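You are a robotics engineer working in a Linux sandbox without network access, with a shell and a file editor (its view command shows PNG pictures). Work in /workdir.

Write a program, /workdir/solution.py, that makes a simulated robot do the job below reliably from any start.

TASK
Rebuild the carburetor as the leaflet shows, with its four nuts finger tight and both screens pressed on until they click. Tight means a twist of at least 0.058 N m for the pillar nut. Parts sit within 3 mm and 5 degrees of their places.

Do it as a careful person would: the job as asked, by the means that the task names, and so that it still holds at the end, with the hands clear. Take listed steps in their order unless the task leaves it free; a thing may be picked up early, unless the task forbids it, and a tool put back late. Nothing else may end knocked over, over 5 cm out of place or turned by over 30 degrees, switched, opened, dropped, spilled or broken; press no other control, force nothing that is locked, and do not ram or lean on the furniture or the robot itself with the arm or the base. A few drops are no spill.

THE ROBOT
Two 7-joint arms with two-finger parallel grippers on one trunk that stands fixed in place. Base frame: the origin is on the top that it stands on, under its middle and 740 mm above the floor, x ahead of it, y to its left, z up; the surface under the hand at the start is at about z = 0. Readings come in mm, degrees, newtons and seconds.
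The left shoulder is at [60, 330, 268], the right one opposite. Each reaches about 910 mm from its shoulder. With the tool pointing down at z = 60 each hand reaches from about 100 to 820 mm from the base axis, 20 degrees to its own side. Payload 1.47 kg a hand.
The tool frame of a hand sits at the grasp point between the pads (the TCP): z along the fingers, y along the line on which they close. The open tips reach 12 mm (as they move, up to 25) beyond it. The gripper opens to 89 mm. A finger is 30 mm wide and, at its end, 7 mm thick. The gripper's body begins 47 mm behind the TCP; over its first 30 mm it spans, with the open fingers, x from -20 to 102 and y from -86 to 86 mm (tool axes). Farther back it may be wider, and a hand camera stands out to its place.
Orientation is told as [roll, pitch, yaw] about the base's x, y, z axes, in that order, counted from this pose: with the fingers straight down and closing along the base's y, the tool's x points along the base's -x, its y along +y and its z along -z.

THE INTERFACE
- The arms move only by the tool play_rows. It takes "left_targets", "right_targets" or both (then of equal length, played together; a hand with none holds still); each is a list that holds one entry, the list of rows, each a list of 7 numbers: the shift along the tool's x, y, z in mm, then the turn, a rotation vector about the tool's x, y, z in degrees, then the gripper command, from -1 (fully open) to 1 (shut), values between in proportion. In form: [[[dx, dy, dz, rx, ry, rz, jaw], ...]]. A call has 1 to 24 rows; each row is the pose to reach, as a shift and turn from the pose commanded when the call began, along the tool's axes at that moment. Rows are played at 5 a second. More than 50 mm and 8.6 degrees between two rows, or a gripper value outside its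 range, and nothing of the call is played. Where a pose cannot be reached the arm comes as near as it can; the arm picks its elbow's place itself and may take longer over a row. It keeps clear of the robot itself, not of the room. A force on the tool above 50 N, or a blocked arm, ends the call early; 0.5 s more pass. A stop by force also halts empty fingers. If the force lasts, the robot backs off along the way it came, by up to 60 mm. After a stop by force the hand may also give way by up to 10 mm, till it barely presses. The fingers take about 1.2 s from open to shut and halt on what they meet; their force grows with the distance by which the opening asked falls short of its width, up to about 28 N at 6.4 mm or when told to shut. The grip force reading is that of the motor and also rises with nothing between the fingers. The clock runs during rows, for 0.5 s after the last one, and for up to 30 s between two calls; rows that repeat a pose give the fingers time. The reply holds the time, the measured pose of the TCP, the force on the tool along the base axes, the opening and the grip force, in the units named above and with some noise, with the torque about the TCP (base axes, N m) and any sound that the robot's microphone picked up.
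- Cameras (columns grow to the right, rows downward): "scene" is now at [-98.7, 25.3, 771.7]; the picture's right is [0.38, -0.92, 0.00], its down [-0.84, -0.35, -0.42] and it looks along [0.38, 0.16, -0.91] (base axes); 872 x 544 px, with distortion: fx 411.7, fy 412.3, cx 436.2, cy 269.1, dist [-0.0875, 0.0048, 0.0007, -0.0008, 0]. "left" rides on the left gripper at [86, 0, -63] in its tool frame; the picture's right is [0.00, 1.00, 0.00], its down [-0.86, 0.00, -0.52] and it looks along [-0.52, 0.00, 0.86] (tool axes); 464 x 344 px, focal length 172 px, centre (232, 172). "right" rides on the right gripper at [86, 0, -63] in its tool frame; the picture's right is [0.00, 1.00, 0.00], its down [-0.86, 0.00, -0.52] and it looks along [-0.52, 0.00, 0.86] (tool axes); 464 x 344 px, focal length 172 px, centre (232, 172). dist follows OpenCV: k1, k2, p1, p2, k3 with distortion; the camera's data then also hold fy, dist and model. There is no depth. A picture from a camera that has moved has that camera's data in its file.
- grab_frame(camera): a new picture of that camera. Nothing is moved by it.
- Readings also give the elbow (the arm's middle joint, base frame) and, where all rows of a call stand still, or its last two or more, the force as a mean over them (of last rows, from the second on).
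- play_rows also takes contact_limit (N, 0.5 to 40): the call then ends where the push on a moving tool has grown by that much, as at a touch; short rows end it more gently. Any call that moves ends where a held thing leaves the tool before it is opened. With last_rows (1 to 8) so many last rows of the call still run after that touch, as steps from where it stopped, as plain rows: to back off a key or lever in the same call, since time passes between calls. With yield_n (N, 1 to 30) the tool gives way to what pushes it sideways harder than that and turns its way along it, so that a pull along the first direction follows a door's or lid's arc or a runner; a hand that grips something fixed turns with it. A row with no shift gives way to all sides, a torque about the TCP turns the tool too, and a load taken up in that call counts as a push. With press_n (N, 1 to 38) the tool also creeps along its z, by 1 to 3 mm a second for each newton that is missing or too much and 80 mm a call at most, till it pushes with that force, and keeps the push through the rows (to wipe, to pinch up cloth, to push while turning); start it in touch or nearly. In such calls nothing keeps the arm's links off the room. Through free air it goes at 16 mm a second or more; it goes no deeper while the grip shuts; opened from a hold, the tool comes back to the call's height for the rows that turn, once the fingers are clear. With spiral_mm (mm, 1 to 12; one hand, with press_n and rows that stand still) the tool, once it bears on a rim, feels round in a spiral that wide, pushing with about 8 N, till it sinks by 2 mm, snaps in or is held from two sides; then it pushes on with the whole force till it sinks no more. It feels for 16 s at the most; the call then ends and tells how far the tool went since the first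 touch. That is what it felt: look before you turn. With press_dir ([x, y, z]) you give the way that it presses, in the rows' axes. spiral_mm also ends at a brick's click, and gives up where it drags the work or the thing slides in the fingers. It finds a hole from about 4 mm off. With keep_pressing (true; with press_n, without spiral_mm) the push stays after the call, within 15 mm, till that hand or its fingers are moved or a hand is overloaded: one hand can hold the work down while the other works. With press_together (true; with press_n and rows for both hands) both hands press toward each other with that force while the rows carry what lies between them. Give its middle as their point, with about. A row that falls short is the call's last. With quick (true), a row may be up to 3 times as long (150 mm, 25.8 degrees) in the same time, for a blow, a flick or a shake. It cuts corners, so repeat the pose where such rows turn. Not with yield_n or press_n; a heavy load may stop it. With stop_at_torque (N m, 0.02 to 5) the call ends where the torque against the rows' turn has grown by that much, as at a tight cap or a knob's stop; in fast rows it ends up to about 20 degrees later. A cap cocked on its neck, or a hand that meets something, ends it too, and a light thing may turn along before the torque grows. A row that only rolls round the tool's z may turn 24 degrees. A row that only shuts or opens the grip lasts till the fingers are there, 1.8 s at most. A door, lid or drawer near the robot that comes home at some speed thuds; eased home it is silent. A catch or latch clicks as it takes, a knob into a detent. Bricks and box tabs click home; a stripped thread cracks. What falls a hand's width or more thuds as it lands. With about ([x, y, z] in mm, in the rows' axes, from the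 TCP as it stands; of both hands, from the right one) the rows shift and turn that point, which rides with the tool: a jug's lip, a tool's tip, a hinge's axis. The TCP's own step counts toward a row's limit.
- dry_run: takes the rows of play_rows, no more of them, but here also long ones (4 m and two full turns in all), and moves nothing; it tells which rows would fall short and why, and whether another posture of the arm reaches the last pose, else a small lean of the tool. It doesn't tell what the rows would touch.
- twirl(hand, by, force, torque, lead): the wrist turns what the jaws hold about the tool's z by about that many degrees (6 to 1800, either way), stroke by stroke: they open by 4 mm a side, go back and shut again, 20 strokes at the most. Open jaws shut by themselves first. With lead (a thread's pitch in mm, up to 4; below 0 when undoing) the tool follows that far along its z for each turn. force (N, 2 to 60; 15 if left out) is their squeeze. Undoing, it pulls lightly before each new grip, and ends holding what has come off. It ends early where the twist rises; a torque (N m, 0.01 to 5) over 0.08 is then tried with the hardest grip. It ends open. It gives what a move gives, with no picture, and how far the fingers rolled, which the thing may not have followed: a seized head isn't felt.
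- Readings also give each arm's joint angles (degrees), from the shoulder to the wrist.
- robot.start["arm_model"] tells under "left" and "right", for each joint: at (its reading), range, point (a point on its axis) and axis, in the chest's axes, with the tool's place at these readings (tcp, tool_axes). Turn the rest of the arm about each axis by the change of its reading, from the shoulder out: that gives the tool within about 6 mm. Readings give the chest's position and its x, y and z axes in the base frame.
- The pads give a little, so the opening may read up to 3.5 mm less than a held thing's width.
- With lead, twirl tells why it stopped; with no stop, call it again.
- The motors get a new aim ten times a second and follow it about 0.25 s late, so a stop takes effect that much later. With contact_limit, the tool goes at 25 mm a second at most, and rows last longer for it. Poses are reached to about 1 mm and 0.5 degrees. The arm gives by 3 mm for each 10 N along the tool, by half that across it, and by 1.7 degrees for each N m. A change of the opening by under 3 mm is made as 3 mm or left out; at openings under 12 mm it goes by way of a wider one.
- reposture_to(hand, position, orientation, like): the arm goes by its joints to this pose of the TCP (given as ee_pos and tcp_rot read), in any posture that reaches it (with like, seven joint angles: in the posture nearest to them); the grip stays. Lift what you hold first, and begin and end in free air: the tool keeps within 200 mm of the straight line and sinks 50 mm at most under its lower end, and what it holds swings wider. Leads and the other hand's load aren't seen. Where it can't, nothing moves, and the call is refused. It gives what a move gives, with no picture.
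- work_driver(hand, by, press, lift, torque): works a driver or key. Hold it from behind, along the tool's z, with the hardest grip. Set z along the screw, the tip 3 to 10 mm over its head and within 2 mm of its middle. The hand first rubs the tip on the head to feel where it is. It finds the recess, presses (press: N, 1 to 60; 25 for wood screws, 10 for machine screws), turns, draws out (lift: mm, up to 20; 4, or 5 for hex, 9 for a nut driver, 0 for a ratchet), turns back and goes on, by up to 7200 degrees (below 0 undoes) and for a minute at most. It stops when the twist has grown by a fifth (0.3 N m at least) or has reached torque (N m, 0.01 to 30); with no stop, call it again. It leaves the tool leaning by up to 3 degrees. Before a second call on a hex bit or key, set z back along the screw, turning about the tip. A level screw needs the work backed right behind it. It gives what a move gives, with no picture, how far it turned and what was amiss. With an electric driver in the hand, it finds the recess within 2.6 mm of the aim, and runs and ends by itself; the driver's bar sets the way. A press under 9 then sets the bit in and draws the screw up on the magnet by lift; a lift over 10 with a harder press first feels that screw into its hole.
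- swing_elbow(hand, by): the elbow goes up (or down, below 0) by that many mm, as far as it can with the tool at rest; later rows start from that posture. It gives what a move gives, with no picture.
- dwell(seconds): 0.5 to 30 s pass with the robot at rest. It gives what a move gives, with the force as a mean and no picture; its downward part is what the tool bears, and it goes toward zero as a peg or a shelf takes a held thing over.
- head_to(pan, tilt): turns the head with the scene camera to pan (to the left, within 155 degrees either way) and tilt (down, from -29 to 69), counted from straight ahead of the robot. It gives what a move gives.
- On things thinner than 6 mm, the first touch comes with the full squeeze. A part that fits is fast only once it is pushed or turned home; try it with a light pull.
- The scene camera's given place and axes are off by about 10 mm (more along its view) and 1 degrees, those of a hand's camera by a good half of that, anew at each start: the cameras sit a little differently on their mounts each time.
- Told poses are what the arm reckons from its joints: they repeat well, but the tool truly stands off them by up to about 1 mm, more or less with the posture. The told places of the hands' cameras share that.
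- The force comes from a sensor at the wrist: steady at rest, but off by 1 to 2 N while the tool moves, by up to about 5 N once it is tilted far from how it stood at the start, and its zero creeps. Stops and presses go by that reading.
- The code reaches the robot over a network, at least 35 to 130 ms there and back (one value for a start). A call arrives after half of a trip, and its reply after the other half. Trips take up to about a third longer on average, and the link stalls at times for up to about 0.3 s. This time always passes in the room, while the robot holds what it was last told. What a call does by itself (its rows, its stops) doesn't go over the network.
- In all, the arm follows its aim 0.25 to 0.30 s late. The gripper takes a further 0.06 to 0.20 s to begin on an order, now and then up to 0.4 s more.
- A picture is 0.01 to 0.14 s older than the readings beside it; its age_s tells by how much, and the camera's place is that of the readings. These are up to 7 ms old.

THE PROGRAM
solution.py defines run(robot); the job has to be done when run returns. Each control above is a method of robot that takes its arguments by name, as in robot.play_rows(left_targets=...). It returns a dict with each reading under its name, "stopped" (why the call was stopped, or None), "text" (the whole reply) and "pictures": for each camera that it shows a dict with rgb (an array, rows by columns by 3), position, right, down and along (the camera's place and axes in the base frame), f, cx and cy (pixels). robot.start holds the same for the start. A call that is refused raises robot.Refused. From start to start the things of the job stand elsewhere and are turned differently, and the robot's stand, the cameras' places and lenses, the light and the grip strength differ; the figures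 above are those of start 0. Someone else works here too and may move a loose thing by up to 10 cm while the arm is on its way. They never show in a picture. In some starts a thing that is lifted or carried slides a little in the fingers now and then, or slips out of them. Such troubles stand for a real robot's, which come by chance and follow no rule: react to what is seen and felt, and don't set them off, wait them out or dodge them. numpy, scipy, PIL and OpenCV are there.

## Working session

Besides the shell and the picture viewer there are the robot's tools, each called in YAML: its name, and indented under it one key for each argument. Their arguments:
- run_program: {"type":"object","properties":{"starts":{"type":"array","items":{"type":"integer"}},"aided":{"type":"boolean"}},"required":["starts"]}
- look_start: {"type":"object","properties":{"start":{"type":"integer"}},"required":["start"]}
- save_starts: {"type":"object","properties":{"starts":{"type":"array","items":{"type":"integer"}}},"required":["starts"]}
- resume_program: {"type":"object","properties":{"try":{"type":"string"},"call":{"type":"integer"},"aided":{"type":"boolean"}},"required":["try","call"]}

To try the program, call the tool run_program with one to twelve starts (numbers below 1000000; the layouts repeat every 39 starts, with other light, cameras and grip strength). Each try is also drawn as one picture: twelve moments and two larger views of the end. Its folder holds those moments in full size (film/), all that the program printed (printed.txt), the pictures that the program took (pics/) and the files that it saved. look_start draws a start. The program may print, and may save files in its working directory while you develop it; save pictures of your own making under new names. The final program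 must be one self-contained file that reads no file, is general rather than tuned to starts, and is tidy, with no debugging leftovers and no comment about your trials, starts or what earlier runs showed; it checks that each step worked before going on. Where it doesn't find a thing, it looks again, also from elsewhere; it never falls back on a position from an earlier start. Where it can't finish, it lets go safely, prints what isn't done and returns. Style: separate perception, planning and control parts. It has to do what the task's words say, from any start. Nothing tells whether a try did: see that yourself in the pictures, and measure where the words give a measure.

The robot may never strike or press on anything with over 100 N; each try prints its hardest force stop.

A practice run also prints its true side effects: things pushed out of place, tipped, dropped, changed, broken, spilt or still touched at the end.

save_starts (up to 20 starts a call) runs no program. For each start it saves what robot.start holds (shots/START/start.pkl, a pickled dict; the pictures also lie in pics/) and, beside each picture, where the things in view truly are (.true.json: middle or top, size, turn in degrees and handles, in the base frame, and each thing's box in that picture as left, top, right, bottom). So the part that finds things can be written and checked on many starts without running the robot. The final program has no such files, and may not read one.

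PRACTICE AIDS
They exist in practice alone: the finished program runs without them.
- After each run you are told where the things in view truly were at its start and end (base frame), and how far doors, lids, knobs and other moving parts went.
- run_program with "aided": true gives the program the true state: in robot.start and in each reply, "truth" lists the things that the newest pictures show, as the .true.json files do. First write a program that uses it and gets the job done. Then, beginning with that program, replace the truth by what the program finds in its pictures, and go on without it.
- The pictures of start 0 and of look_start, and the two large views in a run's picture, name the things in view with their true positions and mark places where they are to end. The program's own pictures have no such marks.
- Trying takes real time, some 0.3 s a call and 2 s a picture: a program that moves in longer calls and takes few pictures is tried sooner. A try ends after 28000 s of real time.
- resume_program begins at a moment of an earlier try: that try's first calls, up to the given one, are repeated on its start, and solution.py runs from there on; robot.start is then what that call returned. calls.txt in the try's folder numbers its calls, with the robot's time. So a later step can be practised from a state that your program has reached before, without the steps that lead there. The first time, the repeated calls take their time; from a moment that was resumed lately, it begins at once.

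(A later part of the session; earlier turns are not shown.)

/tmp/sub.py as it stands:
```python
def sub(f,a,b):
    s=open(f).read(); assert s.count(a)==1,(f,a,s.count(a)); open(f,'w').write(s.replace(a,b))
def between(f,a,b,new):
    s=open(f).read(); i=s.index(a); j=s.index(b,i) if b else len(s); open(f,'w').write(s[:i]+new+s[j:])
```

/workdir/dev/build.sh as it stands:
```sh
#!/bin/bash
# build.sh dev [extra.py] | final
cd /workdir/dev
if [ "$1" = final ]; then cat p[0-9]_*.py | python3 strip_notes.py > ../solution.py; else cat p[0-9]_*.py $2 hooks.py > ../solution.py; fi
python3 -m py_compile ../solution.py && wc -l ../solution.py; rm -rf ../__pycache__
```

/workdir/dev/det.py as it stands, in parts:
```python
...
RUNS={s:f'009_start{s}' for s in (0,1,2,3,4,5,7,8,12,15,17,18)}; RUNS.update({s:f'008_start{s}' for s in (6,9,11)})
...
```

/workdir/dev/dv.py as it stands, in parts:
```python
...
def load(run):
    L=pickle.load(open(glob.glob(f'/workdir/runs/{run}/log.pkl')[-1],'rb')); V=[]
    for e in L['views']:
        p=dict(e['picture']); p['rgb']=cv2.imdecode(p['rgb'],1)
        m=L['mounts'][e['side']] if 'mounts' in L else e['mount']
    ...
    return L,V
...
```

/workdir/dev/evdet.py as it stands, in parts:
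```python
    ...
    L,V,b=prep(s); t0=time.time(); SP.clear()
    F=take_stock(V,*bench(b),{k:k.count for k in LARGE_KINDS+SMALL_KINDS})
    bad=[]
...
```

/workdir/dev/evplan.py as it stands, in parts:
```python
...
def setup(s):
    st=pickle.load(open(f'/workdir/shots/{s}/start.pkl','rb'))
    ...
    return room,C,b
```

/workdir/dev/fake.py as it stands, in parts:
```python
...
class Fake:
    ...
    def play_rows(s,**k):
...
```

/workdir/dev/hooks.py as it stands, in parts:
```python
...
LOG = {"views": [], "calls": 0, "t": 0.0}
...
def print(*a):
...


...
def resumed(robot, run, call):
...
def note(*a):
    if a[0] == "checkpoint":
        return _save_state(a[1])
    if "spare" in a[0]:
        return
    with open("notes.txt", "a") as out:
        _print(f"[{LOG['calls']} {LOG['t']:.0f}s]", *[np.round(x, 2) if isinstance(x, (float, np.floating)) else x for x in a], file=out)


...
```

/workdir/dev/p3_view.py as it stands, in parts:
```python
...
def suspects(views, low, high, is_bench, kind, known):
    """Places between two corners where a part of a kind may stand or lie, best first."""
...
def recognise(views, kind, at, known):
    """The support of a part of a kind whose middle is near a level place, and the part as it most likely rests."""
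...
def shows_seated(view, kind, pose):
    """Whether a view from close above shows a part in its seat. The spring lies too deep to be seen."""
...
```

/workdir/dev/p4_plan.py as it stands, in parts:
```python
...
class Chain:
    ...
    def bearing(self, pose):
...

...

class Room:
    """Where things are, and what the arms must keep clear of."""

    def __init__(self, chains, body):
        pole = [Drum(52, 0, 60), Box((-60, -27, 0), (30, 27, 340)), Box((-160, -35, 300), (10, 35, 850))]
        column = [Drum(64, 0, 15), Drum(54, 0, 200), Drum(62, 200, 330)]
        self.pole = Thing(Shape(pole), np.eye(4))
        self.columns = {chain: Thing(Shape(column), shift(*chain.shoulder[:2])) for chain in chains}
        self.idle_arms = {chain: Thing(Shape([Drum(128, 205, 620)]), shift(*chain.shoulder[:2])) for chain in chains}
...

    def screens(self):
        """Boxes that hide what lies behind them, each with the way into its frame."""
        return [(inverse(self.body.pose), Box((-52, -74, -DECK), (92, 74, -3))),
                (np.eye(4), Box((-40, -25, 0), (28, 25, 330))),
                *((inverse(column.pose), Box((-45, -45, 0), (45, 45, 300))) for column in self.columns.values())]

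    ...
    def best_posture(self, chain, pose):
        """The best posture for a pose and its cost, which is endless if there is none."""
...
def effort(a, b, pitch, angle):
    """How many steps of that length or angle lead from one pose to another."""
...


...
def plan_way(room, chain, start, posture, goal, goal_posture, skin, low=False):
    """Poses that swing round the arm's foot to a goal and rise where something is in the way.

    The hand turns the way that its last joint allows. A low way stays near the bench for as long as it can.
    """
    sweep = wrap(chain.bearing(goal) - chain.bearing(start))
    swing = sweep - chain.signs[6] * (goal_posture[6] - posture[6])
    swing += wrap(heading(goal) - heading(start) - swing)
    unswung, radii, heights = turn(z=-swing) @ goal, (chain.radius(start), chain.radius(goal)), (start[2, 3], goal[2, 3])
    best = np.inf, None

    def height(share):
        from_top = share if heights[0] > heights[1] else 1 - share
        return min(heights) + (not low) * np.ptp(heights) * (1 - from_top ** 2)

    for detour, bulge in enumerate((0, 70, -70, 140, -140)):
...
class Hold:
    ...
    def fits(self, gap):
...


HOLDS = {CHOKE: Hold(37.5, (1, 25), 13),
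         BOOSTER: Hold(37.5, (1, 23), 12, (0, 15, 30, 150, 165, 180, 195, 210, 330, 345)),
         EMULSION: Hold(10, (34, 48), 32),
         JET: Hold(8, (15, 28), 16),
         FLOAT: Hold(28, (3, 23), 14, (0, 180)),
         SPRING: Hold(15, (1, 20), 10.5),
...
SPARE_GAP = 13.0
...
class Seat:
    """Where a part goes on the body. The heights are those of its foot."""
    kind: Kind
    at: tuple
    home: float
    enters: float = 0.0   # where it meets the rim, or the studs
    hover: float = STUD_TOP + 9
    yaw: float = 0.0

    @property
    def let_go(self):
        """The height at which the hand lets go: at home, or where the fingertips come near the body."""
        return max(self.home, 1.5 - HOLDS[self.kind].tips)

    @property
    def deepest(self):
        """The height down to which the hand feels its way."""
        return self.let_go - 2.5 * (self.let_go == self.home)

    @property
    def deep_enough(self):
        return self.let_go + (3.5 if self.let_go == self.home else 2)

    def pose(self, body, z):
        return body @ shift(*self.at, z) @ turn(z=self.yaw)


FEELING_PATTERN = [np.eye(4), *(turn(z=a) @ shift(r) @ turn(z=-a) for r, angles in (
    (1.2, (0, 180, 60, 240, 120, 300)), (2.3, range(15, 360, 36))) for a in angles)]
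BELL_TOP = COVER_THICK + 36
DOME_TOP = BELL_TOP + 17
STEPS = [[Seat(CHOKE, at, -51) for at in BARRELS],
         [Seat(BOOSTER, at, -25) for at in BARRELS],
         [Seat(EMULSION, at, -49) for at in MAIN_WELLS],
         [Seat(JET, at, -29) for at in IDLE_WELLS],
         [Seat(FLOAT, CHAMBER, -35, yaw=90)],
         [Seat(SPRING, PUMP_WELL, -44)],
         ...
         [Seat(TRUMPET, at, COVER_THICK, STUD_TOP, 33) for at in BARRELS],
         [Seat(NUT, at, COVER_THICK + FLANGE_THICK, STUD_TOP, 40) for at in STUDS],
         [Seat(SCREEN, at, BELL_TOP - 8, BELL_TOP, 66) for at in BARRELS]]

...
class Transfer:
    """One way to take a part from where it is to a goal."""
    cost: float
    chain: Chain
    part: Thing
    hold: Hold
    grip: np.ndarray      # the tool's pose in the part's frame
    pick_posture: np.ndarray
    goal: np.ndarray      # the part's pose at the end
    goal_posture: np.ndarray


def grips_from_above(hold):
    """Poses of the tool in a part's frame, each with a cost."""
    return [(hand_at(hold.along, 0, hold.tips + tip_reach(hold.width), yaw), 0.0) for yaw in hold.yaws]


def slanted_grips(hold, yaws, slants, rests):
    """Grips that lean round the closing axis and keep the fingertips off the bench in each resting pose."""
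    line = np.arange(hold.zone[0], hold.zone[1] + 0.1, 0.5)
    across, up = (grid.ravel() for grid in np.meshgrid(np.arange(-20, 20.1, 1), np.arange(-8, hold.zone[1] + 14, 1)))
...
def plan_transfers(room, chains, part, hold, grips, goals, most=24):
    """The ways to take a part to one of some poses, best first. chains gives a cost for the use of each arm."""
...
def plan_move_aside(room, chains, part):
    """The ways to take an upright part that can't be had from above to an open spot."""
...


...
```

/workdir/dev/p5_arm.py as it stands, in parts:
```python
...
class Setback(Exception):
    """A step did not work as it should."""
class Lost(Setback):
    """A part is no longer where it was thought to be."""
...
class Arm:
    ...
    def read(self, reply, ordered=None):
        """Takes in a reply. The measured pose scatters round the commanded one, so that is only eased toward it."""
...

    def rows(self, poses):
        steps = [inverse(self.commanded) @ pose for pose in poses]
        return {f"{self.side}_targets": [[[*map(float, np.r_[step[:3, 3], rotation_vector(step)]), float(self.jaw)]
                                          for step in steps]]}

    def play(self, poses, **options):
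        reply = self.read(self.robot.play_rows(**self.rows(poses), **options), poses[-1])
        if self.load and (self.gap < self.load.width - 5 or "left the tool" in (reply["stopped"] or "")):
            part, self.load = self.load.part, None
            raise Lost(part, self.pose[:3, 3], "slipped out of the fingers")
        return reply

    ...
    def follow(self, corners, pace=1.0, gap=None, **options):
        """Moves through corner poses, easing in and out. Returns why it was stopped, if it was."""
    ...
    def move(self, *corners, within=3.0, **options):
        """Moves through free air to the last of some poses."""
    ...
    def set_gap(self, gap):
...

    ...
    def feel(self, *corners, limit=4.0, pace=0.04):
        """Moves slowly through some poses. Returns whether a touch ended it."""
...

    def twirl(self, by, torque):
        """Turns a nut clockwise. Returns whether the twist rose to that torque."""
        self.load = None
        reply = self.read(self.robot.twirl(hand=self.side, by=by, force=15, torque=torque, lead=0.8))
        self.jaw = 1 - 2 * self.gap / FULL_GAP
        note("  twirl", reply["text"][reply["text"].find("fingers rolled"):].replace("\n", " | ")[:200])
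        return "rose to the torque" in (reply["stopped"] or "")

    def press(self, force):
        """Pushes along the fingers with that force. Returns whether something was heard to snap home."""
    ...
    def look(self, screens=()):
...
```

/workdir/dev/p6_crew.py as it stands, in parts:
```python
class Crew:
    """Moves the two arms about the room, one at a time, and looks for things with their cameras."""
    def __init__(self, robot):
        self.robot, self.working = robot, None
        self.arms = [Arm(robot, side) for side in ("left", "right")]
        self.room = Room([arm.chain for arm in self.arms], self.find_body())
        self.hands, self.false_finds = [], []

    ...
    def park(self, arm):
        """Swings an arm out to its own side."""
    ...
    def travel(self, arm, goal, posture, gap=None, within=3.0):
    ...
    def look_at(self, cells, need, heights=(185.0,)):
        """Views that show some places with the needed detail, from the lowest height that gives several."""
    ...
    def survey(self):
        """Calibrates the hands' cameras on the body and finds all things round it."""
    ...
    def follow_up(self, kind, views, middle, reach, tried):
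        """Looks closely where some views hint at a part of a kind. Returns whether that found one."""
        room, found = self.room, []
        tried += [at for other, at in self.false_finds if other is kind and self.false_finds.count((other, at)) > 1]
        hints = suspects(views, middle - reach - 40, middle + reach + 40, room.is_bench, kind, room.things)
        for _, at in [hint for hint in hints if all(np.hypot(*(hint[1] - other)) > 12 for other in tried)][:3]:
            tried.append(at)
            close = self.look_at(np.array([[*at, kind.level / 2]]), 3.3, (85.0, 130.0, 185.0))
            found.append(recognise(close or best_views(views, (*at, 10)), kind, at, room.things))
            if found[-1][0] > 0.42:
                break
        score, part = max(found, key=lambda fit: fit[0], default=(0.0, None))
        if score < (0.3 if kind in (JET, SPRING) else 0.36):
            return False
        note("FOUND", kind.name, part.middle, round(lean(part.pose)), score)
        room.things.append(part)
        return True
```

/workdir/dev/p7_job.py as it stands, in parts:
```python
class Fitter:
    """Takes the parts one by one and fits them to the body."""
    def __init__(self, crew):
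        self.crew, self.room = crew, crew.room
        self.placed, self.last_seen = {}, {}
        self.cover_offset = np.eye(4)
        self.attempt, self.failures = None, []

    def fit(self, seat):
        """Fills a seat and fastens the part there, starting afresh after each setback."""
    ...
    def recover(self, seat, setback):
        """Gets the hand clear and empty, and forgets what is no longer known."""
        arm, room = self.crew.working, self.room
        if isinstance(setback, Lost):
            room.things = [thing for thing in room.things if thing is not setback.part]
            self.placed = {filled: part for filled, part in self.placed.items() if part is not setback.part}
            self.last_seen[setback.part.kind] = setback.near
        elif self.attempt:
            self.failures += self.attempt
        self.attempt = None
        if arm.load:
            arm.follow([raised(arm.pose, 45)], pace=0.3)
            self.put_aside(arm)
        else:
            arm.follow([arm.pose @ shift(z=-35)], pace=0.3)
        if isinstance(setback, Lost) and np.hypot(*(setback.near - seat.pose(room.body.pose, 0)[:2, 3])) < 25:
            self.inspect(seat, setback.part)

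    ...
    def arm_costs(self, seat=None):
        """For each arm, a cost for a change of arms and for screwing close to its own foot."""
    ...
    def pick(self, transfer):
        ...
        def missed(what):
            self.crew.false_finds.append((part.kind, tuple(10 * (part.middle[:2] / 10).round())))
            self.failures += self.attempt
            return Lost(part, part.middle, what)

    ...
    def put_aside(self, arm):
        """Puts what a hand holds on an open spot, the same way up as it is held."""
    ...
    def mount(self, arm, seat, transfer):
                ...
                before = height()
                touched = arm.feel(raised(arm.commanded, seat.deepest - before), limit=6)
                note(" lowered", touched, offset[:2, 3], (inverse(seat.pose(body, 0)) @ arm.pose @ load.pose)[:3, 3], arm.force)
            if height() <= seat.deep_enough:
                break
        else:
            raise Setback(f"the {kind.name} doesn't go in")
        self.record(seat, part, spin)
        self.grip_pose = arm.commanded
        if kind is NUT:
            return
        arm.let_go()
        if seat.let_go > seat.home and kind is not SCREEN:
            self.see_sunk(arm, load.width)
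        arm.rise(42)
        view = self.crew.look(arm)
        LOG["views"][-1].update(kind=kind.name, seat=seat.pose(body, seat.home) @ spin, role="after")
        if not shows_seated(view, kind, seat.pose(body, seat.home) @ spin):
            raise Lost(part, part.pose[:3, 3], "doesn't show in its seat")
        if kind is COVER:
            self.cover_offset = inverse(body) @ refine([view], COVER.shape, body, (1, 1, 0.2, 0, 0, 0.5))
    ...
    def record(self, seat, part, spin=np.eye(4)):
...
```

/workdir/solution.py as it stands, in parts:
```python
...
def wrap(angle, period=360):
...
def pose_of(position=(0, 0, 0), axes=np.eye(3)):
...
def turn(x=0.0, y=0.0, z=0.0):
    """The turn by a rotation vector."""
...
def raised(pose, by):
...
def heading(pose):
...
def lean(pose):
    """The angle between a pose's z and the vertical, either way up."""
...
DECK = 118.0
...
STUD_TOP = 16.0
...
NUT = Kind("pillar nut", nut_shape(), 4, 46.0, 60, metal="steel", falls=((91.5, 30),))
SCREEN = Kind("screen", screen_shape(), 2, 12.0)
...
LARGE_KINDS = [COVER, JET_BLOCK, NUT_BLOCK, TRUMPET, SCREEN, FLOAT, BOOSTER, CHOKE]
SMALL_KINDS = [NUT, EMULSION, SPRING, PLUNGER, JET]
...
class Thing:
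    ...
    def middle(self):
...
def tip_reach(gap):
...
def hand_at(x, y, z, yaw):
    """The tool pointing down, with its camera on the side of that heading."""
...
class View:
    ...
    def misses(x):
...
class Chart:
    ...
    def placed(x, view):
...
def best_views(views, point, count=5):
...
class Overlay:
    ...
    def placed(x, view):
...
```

```bash
cd /workdir/dev; rm p6_job.py; cat >> p7_job.py <<'E'

    def inspect(self, seat, part):
        """Looks whether a part that was lost right over its seat sits in it after all."""
        pose = seat.pose(self.room.body.pose, seat.home)
        views = self.crew.look_at(np.array([[*pose[:2, 3], DECK + 5]]), 3.3, (DECK + 115, DECK + 150))
        if seat.kind is not NUT and any(shows_seated(view, seat.kind, pose) for view in views):
            self.record(seat, part)

    def see_sunk(self, arm, width):
        """Makes sure that a part which was let go in its hole has sunk below the fingertips."""
        low = arm.pose
        arm.set_gap(width - 5)
        note(" sunk?", width - arm.gap)
        if arm.gap < width - 3:
            return
        arm.set_gap(width + 9)
        arm.move(raised(low, 22), pace=0.3)
        arm.set_gap(width - 14)
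        for twist in (5, -5, 0):
            if not arm.feel(raised(low, 1.2), limit=9):
                return
            arm.follow([raised(arm.pose, -1) @ turn(z=twist), raised(arm.pose, -1)], pace=0.1)
        raise Setback("a part is stuck in the mouth of its hole")

    def fasten(self, seat):
        if seat.kind is NUT:
            self.screw_down(seat)
        elif seat.kind is SCREEN:
            self.press_on(seat)

    def come_over(self, seat, height, gap):
        """Brings the handiest arm's fingertips to a height over a seat, and returns that arm."""
        at, costs, options = seat.pose(self.room.body.pose, height + tip_reach(gap))[:3, 3], self.arm_costs(seat), []
        for arm in self.crew.hands:
            for yaw in range(-180, 180, 15):
                pose = hand_at(*at, heading(arm.pose) + yaw)
                posture, cost = self.room.best_posture(arm.chain, pose)
                options.append((cost + costs[arm.chain] + abs(yaw) / 45, arm, pose, posture))
        _, arm, pose, posture = min(options, key=lambda option: option[0])
        if arm is self.crew.working and effort(arm.pose, pose, 12, 2) < 1:
            arm.move(raised(arm.commanded, at[2] - arm.commanded[2, 3]), pace=0.3, gap=gap)
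        else:
            self.crew.travel(arm, pose, posture, gap)
        return arm

    def touch_top(self, arm, reach):
        """Feels down with the fingertips. Returns the height over the body at which they meet something, or 0."""
        touched = arm.feel(raised(arm.commanded, -reach), limit=3, pace=0.06)
        return touched * (arm.pose[2, 3] - tip_reach(arm.gap) - DECK)

    def screw_down(self, seat):
        """Turns a nut until it is tight, and feels whether it has gone all the way down."""
        arm, hold, nut = self.crew.working, HOLDS[NUT], self.placed[seat]
        if not arm.load:
            arm = self.come_over(seat, seat.rests + NUT_HEIGHT + 18, hold.width + SPARE_GAP)
            if self.touch_top(arm, NUT_HEIGHT + 18 - hold.tips + 2):
                raise Setback("the fingers don't get round a pillar nut")
            arm.set_gap(0)
            if not hold.fits(arm.gap):
                raise Lost(nut, nut.pose[:3, 3], "isn't on its stud")
        start, tight = arm.commanded, False
        for call in range(1, 6):
            tight = arm.twirl(720, FINGER_TIGHT)
            note(" after twirl", arm.pose[:3, 3] - start[:3, 3], wrap(heading(arm.pose) - heading(start)), arm.gap, arm.posture)
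            if tight:
                break
            arm.follow([pose_of(raised(start, -min(call, 2))[:3, 3], arm.pose[:3, :3])])
        arm.follow([raised(arm.pose, 26)], pace=0.3)
        view = self.crew.look(arm)
        shows_seated(view, NUT, nut.pose)
        LOG["views"][-1].update(kind=NUT.name, seat=nut.pose, role="after")
        arm.set_gap(0)
        proud = self.touch_top(arm, 22) - seat.home - NUT_HEIGHT
        note(" nut proud", proud, arm.force)
        arm.follow([raised(arm.pose, 25)], pace=0.3)
        if proud < -4:
            raise Lost(nut, nut.pose[:3, 3], "isn't on its stud")
        if not tight or proud > 2.5:
            raise Setback("a pillar nut isn't screwed home")

    def press_on(self, seat):
        """Presses a screen on its dome until it snaps over the trumpet's rim."""
        arm, screen = self.come_over(seat, DOME_TOP + 18, 20), self.placed[seat]
        top = self.touch_top(arm, 24)
        note(" touched", top)
        if not top:
            raise Lost(screen, screen.pose[:3, 3], "isn't on its trumpet")
        snapped = any(arm.press(force) for force in (14, 21, 28, 35))
        note(" pressed", snapped, arm.pose[2, 3] - tip_reach(arm.gap) - DECK, arm.force, LOG["reply"].get("heard"))
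        arm.follow([raised(arm.pose, 35)], pace=0.3)
        if not snapped:
            raise Setback("a screen doesn't snap on")

    def stand_down(self):
        """Leaves the hands empty and clear of the work."""
        arm = self.crew.working
        try:
            if arm.load:
                arm.follow([raised(arm.pose, 45)], pace=0.3)
                self.put_aside(arm)
            self.crew.park(arm)
        except Setback as setback:
            print(f"Setback: {setback}.")


def run(robot):
    try:
        crew = Crew(robot)
        crew.survey()
    except Setback as setback:
        print(f"Nothing is fitted: {setback}.")
        return
    work(Fitter(crew), [seat for step in STEPS for seat in step])


def work(fitter, seats):
    """Fills the seats in their order, as far as that can be done."""
    for done, seat in enumerate(seats):
        note("checkpoint", fitter)
        try:
            fitter.fit(seat)
        except Setback as setback:
            print(f"Stopped: {setback}. Not done: {', '.join(left.kind.name for left in seats[done:])}.")
            break
    else:
        print("The carburetor is rebuilt.")
    fitter.stand_down()
E
cat > /tmp/e.py <<'E'
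exec(open('sub.py').read())
f='p7_job.py'
sub(f,'''        self.grip_pose = arm.commanded
''','')
sub(f,'''[:2, 3])) < 25:''','''[:2, 3])) < 6:''')
sub(f,'''            self.crew.false_finds.append((part.kind, tuple(10 * (part.middle[:2] / 10).round())))
''','''            self.crew.misses.append((part.kind, part.middle[:2]))
''')
sub(f,'if seat.let_go > seat.home and kind is not SCREEN:','if not seat.bottoms_out:')
sub(f,'''        self.placed, self.last_seen = {}, {}''','''        self.placed, self.last_seen = {}, {}''')
sub(f,'''        elif self.attempt:
            self.failures += self.attempt
        self.attempt = None
''','''        else:
            self.failures += self.attempt
        self.attempt = []
''')
sub(f,'self.attempt, self.failures = None, []','self.attempt, self.failures = [], []')
f='p6_crew.py'
sub(f,'self.hands, self.false_finds','self.hands, self.misses')
between(f,'        room, found = self.room, []','        score, part = max(found','''        def doubt(at):
            return sum(other is kind and np.hypot(*(at - place)) < 10 for other, place in self.misses)

        room, found = self.room, []
        hints = suspects(views, middle - reach - 40, middle + reach + 40, room.is_bench, kind, room.things)
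        hints = [(score - 0.1 * doubt(at), at) for score, at in hints if all(np.hypot(*(at - other)) > 12 for other in tried)]
        for _, at in sorted(hints, key=lambda hint: -hint[0])[:3]:
            tried.append(at)
            close = self.look_at(np.array([[*at, kind.level / 2]]), 3.3, (85.0, 130.0, 185.0))
            score, part = recognise(close or best_views(views, (*at, 10)), kind, at, room.things)
            found.append((score - 0.03 * doubt(at), part))
            if found[-1][0] > 0.42:
                break
''')
f='p4_plan.py'
between(f,'''    hover: float = STUD_TOP + 9''','''    def pose(self, body, z):''','''    hover: float = STUD_TOP + 9
    yaw: float = 0.0
    proud: float = 0.0    # how far over its home it stays until it is fastened

    @property
    def rests(self):
        return self.home + self.proud

    @property
    def let_go(self):
        """The height at which the hand lets go: where the part rests, or where the fingertips come near the body."""
        return max(self.rests, 1.5 - HOLDS[self.kind].tips)

    @property
    def bottoms_out(self):
        return self.let_go == self.rests

    @property
    def deepest(self):
        """The height down to which the hand feels its way."""
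        return self.let_go - 2.5 * self.bottoms_out

    @property
    def deep_enough(self):
        return self.let_go + (3.5 if self.bottoms_out else 2)

''')
sub(f,'FLANGE_THICK, STUD_TOP, 40)','FLANGE_THICK, STUD_TOP, 40, proud=5)')
sub(f,'BELL_TOP - 8, BELL_TOP, 66)','BELL_TOP - 8, BELL_TOP, 66, proud=1)')
sub(f,'''    goal_posture: np.ndarray

''','''    goal_posture: np.ndarray

    @property
    def grasp(self):
        return self.part.pose @ self.grip

    @property
    def end(self):
        return self.goal @ self.grip

''')
sub(f,'''    def screens(self):''','''    def count(self, kind):
        return sum(thing.kind is kind for thing in self.things)

    def work_area(self):
        """The middle of the place where the parts are laid out."""
        return self.body.pose[:2, 3] + (30, 15)

    def screens(self):''')
sub(f,'''class Room:''','''WORK_REACH = np.array([300, 410])


class Room:''')
sub(f,'DOME_TOP = BELL_TOP + 17\n','DOME_TOP = BELL_TOP + 17\nNUT_HEIGHT = 49.0\nFINGER_TIGHT = 0.1    # N m\n')
f='p5_arm.py'
sub(f,'''        reply = self.read(self.robot.play_rows(**self.rows(poses), **options), poses[-1])
''','''        reply = self.read(self.order(self.robot.play_rows, **self.rows(poses), **options), poses[-1])
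''')
sub(f,'''            part, self.load = self.load.part, None
            raise Lost(part, self.pose[:3, 3], "slipped out of the fingers")''','''            load, self.load = self.load, None
            raise Lost(load.part, (self.pose @ load.pose)[:3, 3], "slipped out of the fingers")''')
sub(f,'''    def rows(self, poses):''','''    def order(self, control, **arguments):
        try:
            return control(**arguments)
        except self.robot.Refused as refusal:
            raise Setback(f"the {self.side} arm refused: {refusal}") from refusal

    def rows(self, poses):''')
sub(f,'self.robot.twirl(hand=','self.order(self.robot.twirl, hand=')
f='p4_plan.py'
sub(f,'''    sweep = wrap(chain.bearing(goal) - chain.bearing(start))
    swing = sweep - chain.signs[6] * (goal_posture[6] - posture[6])
''','''    sweep = wrap(chain.bearing(goal) - chain.bearing(start))
    swing = sweep - chain.signs[6] * ((0 if goal_posture is None else goal_posture[6]) - posture[6])
''')
sub('hooks.py','''    if "spare" in a[0]:
        return
''','')
sub('evdet.py',',{k:k.count for k in LARGE_KINDS+SMALL_KINDS})',')\n    for f in F: f.score=1.')
E
python3 - < /tmp/e.py; ./build.sh dev; python3 -m pyflakes ../solution.py 2>&1 | head; cat > evall.py <<'E'
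exec(open('evplan.py').read())
def note(*a): pass
def one(s):
    room,C,b=setup(s); chains={c:0.0 for c in C.values()}; placed=[]; out=[]
    for seat in [x for st in STEPS for x in st]:
        kind,hold=seat.kind,HOLDS[seat.kind]
        parts=[t for t in room.things if t.kind is kind and t not in placed]
        if not parts: out.append(f'{kind.name}:missing'); continue
        for tries in range(3):
            end=seat.pose(b,seat.let_go); goals=[(end@turn(z=y),0.) for y in range(0,360,kind.period if kind.period>60 else 15)]
            T=sorted([t for p in parts for t in plan_transfers(room,chains,p,hold,grips_from_above(hold),goals)],key=lambda t:t.cost)
            if T and T[0].cost<14:
                if T[0].cost>6: out.append(f'{kind.name}:{T[0].cost:.0f}')
                break
            M=[m for p in parts for m in plan_move_aside(room,chains,p)[:1]]
            if not M: out.append(f'{kind.name}:STUCK@{parts[0].pose[:2,3].round()}'); T=None; break
            out.append(f'{kind.name}:aside({M[0].cost:.0f},lean{lean(M[0].grasp):.0f})'); M[0].part.pose=M[0].goal
        p=T[0].part if T else parts[0]; p.pose=seat.pose(b,seat.home); placed.append(p)
    return s,b[:2,3].round(),out
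for s in (eval(sys.argv[1]) if len(sys.argv)>1 else RUNS): print(*one(s),flush=True)
E
(python3 evall.py "(0,1,2,3,4,5,6,7)" > /tmp/o1.txt 2>&1 &  python3 evall.py "(8,9,11,12,15,17,18)" > /tmp/o2.txt 2>&1; wait); cat /tmp/o1.txt /tmp/o2.txt
```

```text
2171 ../solution.py
python3.13: No module named pyflakes
0 [255.  75.] ['choke tube:aside(5,lean15)', 'booster venturi:aside(5,lean28)', 'idle jet:10', 'float:aside(3,lean28)', 'pump spring:aside(2,lean15)', 'trumpet:aside(2,lean15)', 'pillar nut:aside(2,lean40)', 'pillar nut:aside(1,lean15)']
1 [254.  25.] ['choke tube:aside(4,lean15)', 'choke tube:aside(2,lean15)', 'idle jet:aside(2,lean28)', 'idle jet:7', 'float:STUCK@[383.  37.]', 'pump plunger:aside(1,lean15)', 'trumpet:7', 'pillar nut:aside(2,lean28)', 'pillar nut:aside(2,lean28)', 'screen:aside(3,lean28)']
2 [305.  25.] ['choke tube:aside(2,lean40)', 'idle jet:7', 'cover:8', 'trumpet:aside(2,lean28)', 'pillar nut:aside(2,lean15)']
3 [305.  25.] ['idle jet:10', 'idle jet:12', 'cover:aside(5,lean15)', 'pillar nut:aside(1,lean15)']
4 [305.  25.] ['idle jet:12', 'pillar nut:aside(2,lean28)', 'pillar nut:aside(1,lean15)', 'pillar nut:aside(2,lean40)', 'pillar nut:aside(1,lean28)']
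5 [305.  76.] ['choke tube:aside(2,lean28)', 'idle jet:aside(2,lean28)', 'idle jet:7', 'pillar nut:aside(2,lean28)', 'pillar nut:missing']
6 [255. 275.] ['booster venturi:aside(3,lean15)', 'idle jet:7', 'idle jet:8', 'float:aside(5,lean15)', 'cover:aside(8,lean28)']
7 [255. -25.] ['choke tube:aside(3,lean15)', 'booster venturi:aside(5,lean15)', 'idle jet:14', 'float:aside(6,lean15)', 'pump spring:STUCK@[  -8. -308.]', 'trumpet:aside(1,lean15)', 'pillar nut:aside(3,lean40)']
8 [305. 125.] ['choke tube:aside(2,lean15)', 'booster venturi:aside(6,lean28)', 'idle jet:7', 'float:aside(2,lean15)', 'pump spring:aside(2,lean15)', 'pillar nut:aside(4,lean40)', 'screen:aside(4,lean0)']
9 [255. -25.] ['choke tube:aside(2,lean28)', 'booster venturi:aside(2,lean15)', 'idle jet:aside(2,lean28)', 'idle jet:aside(2,lean28)', 'idle jet:7', 'trumpet:aside(2,lean28)']
11 [305. 425.] ['choke tube:6', 'booster venturi:STUCK@[162. 296.]', 'idle jet:9', 'float:aside(2,lean28)', 'screen:aside(2,lean15)']
12 [305. 225.] ['choke tube:aside(2,lean15)', 'idle jet:10', 'trumpet:aside(3,lean28)', 'pillar nut:aside(3,lean15)']
15 [304. 425.] ['booster venturi:aside(3,lean40)', 'idle jet:aside(2,lean15)', 'idle jet:7', 'float:6', 'pump spring:9', 'trumpet:6']
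17 [305. 325.] ['choke tube:aside(2,lean28)', 'idle jet:7', 'screen:aside(3,lean15)', 'screen:aside(4,lean15)']
18 [305. 325.] ['choke tube:aside(2,lean40)', 'booster venturi:aside(3,lean15)', 'emulsion tube:missing', 'idle jet:STUCK@[245. 323.]', 'pump spring:6']
```

```bash
cd /workdir/dev; cat > /tmp/x.py <<'E'

def run(robot):
    f = resumed(robot, "015_start4", 360)
    f.placed, f.attempt, f.failures, f.crew.misses = f.fitted, [], [], []
    seats = [seat for step in STEPS for seat in step][len(f.placed):]
    work(f, [seats[0], seats[1], seats[4], seats[5]])
E
./build.sh dev /tmp/x.py
```

```text
2177 ../solution.py
```

resume_program:
  try: "015_start4"
  call: 360

```text
start 4: the program ran to its end; ended at 1193 s after 163 calls; force stops 0; side effects: none; picture: runs/020_start4/film.png
truly, at the start (base frame, mm): choke tube middle [182.0, 100.0, 13.0], turned 1.0 degrees; choke tube middle [210.0, -162.0, 13.0], turned 136.0 degrees; booster venturi middle [111.0, 36.0, 12.0], turned 149.0 degrees; booster venturi middle [506.0, -262.0, 12.0], turned -79.0 degrees; emulsion tube middle [458.0, -54.0, 28.0], turned -83.0 degrees; emulsion tube middle [464.0, -100.0, 28.0], turned -74.0 degrees; idle jet middle [310.0, -96.0, 14.0], turned -57.0 degrees; idle jet middle [436.0, -313.0, 14.0], turned -175.0 degrees; fuel float middle [322.0, -248.0, 17.0], turned 28.0 degrees; pump spring middle [277.0, -132.0, 10.0], turned -139.0 degrees; pump plunger middle [479.0, -334.0, 18.0], turned -97.0 degrees; carburetor cover middle [295.0, 224.0, 17.0], turned 91.0 degrees; air trumpet middle [572.0, 331.0, 18.0], turned 176.0 degrees; air trumpet middle [385.0, 422.0, 18.0], turned 39.0 degrees; pillar nut middle [184.0, 362.0, 25.0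], turned -11.0 degrees; pillar nut middle [176.0, 293.0, 25.0], turned -13.0 degrees
truly, at the end (base frame, mm): choke tube middle [305.0, 70.0, 80.0], turned -15.0 degrees; booster venturi middle [305.0, -20.0, 105.0], turned 91.0 degrees; booster venturi middle [306.0, 71.0, 105.0], turned -90.0 degrees; pump plunger middle [377.0, -20.0, 112.0], turned -22.0 degrees; carburetor cover middle [325.0, 25.0, 135.0], turned -90.0 degrees; air trumpet middle [305.0, -20.0, 142.0], turned 89.0 degrees; air trumpet middle [305.0, 70.0, 142.0], turned -89.0 degrees; pillar nut middle [347.0, 70.0, 153.0], turned -101.0 degrees; pillar nut middle [176.0, 293.0, 25.0], turned -13.0 degrees; pillar nut middle [347.0, -20.0, 153.0], turned -38.0 degrees; pillar nut middle [235.0, 333.0, 25.0], turned 116.0 degrees; gauze screen middle [305.0, 70.0, 165.0], turned 93.0 degrees; gauze screen middle [305.0, -20.0, 165.0], turned -1.0 degrees; cylinder head middle [320.0, -695.0, 59.0], turned -90.0 degrees; blue towel middle [103.0, 741.0, 20.0], its own corners [[116.0, 854.0, 1.0], [106.0, 740.0, 1.0], [66.0, 638.0, 1.0], [214.0, 769.0, 1.0]], 31% lying open; yellow tray middle [345.0, 643.0, 18.0], turned -90.0 degrees
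Setback: the pillar nut slipped out of the fingers.
Setback: the screen isn't where it was.
The carburetor is rebuilt.
```

```bash
cd /workdir; ls; ls dev runs; cat runs/020_start4/notes.txt | head -150
```

```text
dev
pics
runs
shots
solution.py
start0
dev:
base0.py
build.sh
det.py
dv.py
evall.py
evdet.py
evlie.py
evplan.py
fake.py
geo.py
hooks.py
ik.py
kin0.py
lie.py
old
p0_head.py
p1_shape.py
p2_hand.py
p3_view.py
p4_plan.py
p5_arm.py
p6_crew.py
p7_job.py
stock.pkl
sub.py

runs:
002_start1
003_start0
004_start0
005_start0
006_start0
007_start0
008_start0
008_start11
008_start6
008_start9
009_start0
009_start1
009_start12
009_start15
009_start17
009_start18
009_start2
009_start3
009_start4
009_start5
009_start7
009_start8
010_start4
010_start6
011_start4
012_start4
013_start12
013_start2
013_start4
013_start8
014_start8
015_start0
015_start12
015_start2
015_start4
015_start7
015_start8
016_start4
017_start4
018_start4
019_start12
019_start15
019_start4
019_start7
020_start4
[361 0s] PLAN pillar nut [184. 363.] left 1.74 lean 28 28 to [346. 365.   0.]
[364 624s]  seen [0.4 0.6 0. ] 1.48 0.54
[367 629s]  gripped 12.0 28.0 [-0.1  0.2  0.2] [-0.43  0.05  0.44]
[370 637s]  put down [0.6  0.13 1.83] [ 0.  -0.1  0.7]
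[373 640s] PLAN pillar nut [346. 365.] left 0.3 lean 0 0 to [348.  70. 134.]
[375 643s]  seen [-0.8   0.59  0.  ] -2.53 0.72
[378 648s]  gripped 12.0 27.6 [0.  0.  0.2] [ 0.08 -0.16 -0.13]
[380 652s] PRINT Setback: the pillar nut slipped out of the fingers.
[380 652s] SETBACK [379.4 247.2 117.3] 0.0
[388 666s]   suspects pillar nut [(np.float64(0.46), array([370., 305.])), (np.float64(0.42), array([420., 260.])), (np.float64(0.4), array([523., 256.])), (np.float64(0.34), array([523., 272.])), (np.float64(0.33), array([525., 139.]))]
[392 674s]   recognise pillar nut [370.42 305.39] 2 [(np.float64(0.53), 0), (np.float64(0.12), 88), (np.float64(0.1), 88)]
[392 674s] FOUND pillar nut [370.36 305.8   24.67] 0 0.53
[393 674s] PLAN pillar nut [370. 306.] left 0.28 lean 0 0 to [348.  70. 134.]
[395 677s]  seen [-0.16  0.93  0.  ] -2.46 0.67
[398 682s]  gripped 12.0 27.6 [-0.3  0.2 -0.3] [-0.31 -0.23 -0.3 ]
[402 689s]  held [ 0.5  -0.1  -0.01] [-0.    0.09 -0.  ] 0.61 12.0
[402 689s]  site [0.58 1.06 0.06] 0.54
[405 694s]  lowered False [0. 0.] [ 0.46 -0.1  15.02] [ 0.3 -1.1  1.6]
[406 735s]   twirl fingers rolled: 720.0 | strokes: 5
[406 735s]  after twirl [ 0.94 -0.53 -2.17] 179.85 18.8 [  73.6  -15.1  -30.1  137.    -9.1   56.6 -130.9]
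[408 786s]   twirl fingers rolled: 720.0 | strokes: 5
[408 786s]  after twirl [ 0.94 -0.53 -4.17] 179.75 18.8 [  73.8  -14.5  -30.5  136.7   -8.5   56.8 -131.6]
[410 837s]   twirl fingers rolled: 720.0 | strokes: 5
[410 837s]  after twirl [ 0.54 -0.73 -4.27] 179.45 18.8 [  74.8  -13.8  -31.4  135.8   -8.2   57.9 -132. ]
[412 850s]   twirl fingers rolled: 1.0 | strokes: 2 | stopped: the twist at the wrist rose to the torque asked for
[412 850s]  after twirl [ 0.44 -0.83 -2.27] 169.65 18.8 [  75.1  -14.2  -31.6  135.8   -8.6   58.1 -141.4]
[414 851s]   seated [0.19 1.28 0.06] 0.0 0.39
[416 855s]  nut proud -0.9 [0.  0.2 0.4]
[418 856s]   dry run: left hand would fall short: row 9, 10, 11, 12, 13, 14, 15, 16, 17, 18, 19, 20, 21, 22, 23 (row 9: joint 7 at its end (1 is at the shoulder); short by 5.0 mm and 106.0 degrees; another posture of the arm reaches the last pose)
[419 856s]   dry run: left hand would fall short: row 9, 10, 11 (row 9: joint 7 at its end (1 is at the shoulder); short by 5.0 mm and 106.0 degrees; another posture of the arm reaches the last pose)
[420 856s]   dry run: left hand would fall short: row 9, 10, 11, 12, 13, 14, 15, 16, 17, 18, 19, 20, 21, 22, 23 (row 9: joint 2, 7 at its end (1 is at the shoulder); short by 6.0 mm and 106.0 degrees; another posture of the arm reaches the last pose)
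[421 856s]   dry run: left hand would fall short: row 9, 10, 11 (row 9: joint 2, 7 at its end (1 is at the shoulder); short by 6.0 mm and 106.0 degrees; another posture of the arm reaches the last pose)
[424 869s] PLAN pillar nut [426.  53.] right 3.12 lean 15 15 to [371. 215.   0.]
[426 875s]  seen [ 1.11 -0.89  0.  ] -2.77 0.74
[429 880s]  gripped 12.0 27.8 [ 0.2 -0.2  0.6] [0.08 0.12 0.06]
[432 889s]  put down [ 0.23 -0.29  0.72] [ 0.4 -0.1  0.9]
[435 892s]   dry run: right hand would fall short: row 10, 11, 12, 13, 14, 15, 16, 17, 18, 19, 20, 21, 22, 23, 24 (row 10: joint 7 at its end (1 is at the shoulder); short by 0.0 mm and 29.0 degrees; another posture of the arm reaches the last pose)
[436 892s]   dry run: right hand would fall short: row 10, 11 (row 10: joint 7 at its end (1 is at the shoulder); short by 0.0 mm and 29.0 degrees; another posture of the arm reaches the last pose)
[437 892s] PLAN pillar nut [371. 215.] right 0.3 lean 0 0 to [347. -20. 134.]
[439 895s]  seen [-1.16 -0.23  0.  ] -2.98 0.68
[442 900s]  gripped 12.0 27.8 [0.3 0.  0.3] [0.2  0.28 0.17]
[446 907s]  held [ 0.07  0.31 -0.08] [-0.    0.07  0.  ] 0.61 12.0
[446 907s]  site [ 0.09 -0.32  0.1 ] 0.57
[449 912s]  lowered True [0. 0.] [ 0.1   0.2  15.78] [-0.1 -0.5  0.4]
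[450 961s]   twirl fingers rolled: 720.0 | strokes: 6
[450 961s]  after twirl [-0.2 -0.2 -2.2] -0.3 18.8 [ 46.2  -6.9   0.7 130.9   0.7  55.4  46.6]
[452 1011s]   twirl fingers rolled: 720.0 | strokes: 6
[452 1011s]  after twirl [-0.9 -0.5 -4.2] -0.9 18.8 [ 29.5  -7.6  16.8 131.8   3.5  54.4  44.8]
[454 1061s]   twirl fingers rolled: 720.0 | strokes: 6
[454 1061s]  after twirl [-0.4 -0.4 -3.6] -1.4 19.2 [ 23.7  -7.8  22.4 131.6   4.6  54.6  44.5]
[456 1074s]   twirl fingers rolled: 1.0 | strokes: 2 | stopped: the twist at the wrist rose to the torque asked for
[456 1074s]  after twirl [ 0.  -0.6 -1.8] -7.9 18.8 [ 23.2  -7.7  22.9 131.1   4.7  55.3  50.9]
[458 1075s]   seated [ 0.83 -0.69 -0.14] 0.0 0.7
[460 1079s]  nut proud -1.3 [0.1 0.3 0.8]
[462 1080s] PLAN screen [ 377. -139.] right 0.26 lean 0 0 to [306.  70. 153.]
[465 1089s]  seen [ 1.16 -3.96  0.  ] 0.0 0.01
[465 1089s] PRINT Setback: the screen isn't where it was.
[465 1089s] SETBACK [ 376.9 -139.4   57.2] 69.6
[472 1100s]   suspects screen [(np.float64(0.79), array([ 296., -196.])), (np.float64(0.26), array([ 312., -200.]))]
[476 1105s]   recognise screen [ 296.07 -195.91] 2 [(np.float64(0.8), 0)]
[476 1105s] FOUND screen [ 295.1  -196.46    9.72] 0 0.8
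[477 1105s] PLAN screen [491. 129.] right 0.28 lean 0 0 to [306.  70. 153.]
[481 1117s]  seen [-1.22  0.22  0.  ] 0.0 0.79
[484 1122s]  gripped 52.4 2.2 [0.  0.  0.8] [0.01 0.05 0.22]
[488 1129s]  held [-0.4 -0.  -0. ] [-0.    0.02  0.  ] 0.36 52.0
[488 1129s]  site [-0.42 -0.1   0.15] 0.32
[491 1135s]  lowered True [0. 0.] [ 0.45  0.04 36.74] [0.3 0.4 1.5]
[494 1138s]   seated [1.51 0.05 1.52] 0.0 0.68
[496 1143s]  touched 58.04
[498 1147s]  pressed True 56.42 [-5.  -6.5 20.5] snap
[500 1148s] PLAN screen [ 295. -196.] right 0.31 lean 0 0 to [305. -20. 153.]
[504 1159s]  seen [-0.59 -0.22  0.  ] 0.0 0.71
[507 1164s]  gripped 52.4 2.3 [ 0.  -0.3  2.6] [ 0.29 -0.02  0.68]
[511 1171s]  held [-0.22 -0.06  0.04] [-0.    0.01  0.  ] 0.55 52.4
[511 1171s]  site [-0.05 -0.25  0.46] 0.34
[514 1176s]  lowered True [0. 0.] [-0.2   0.25 36.82] [-0.5 -0.1  1.9]
[517 1179s]   seated [ 0.14 -0.01  0.48] 0.0 0.76
[519 1183s]  touched 58.67
[521 1187s]  pressed True 56.73 [-7.5 -5.2 20.5] snap
[522 1188s] PRINT The carburetor is rebuilt.
[523 1193s] real 1004.87 cpu 21.84 wall 05:34:13
```

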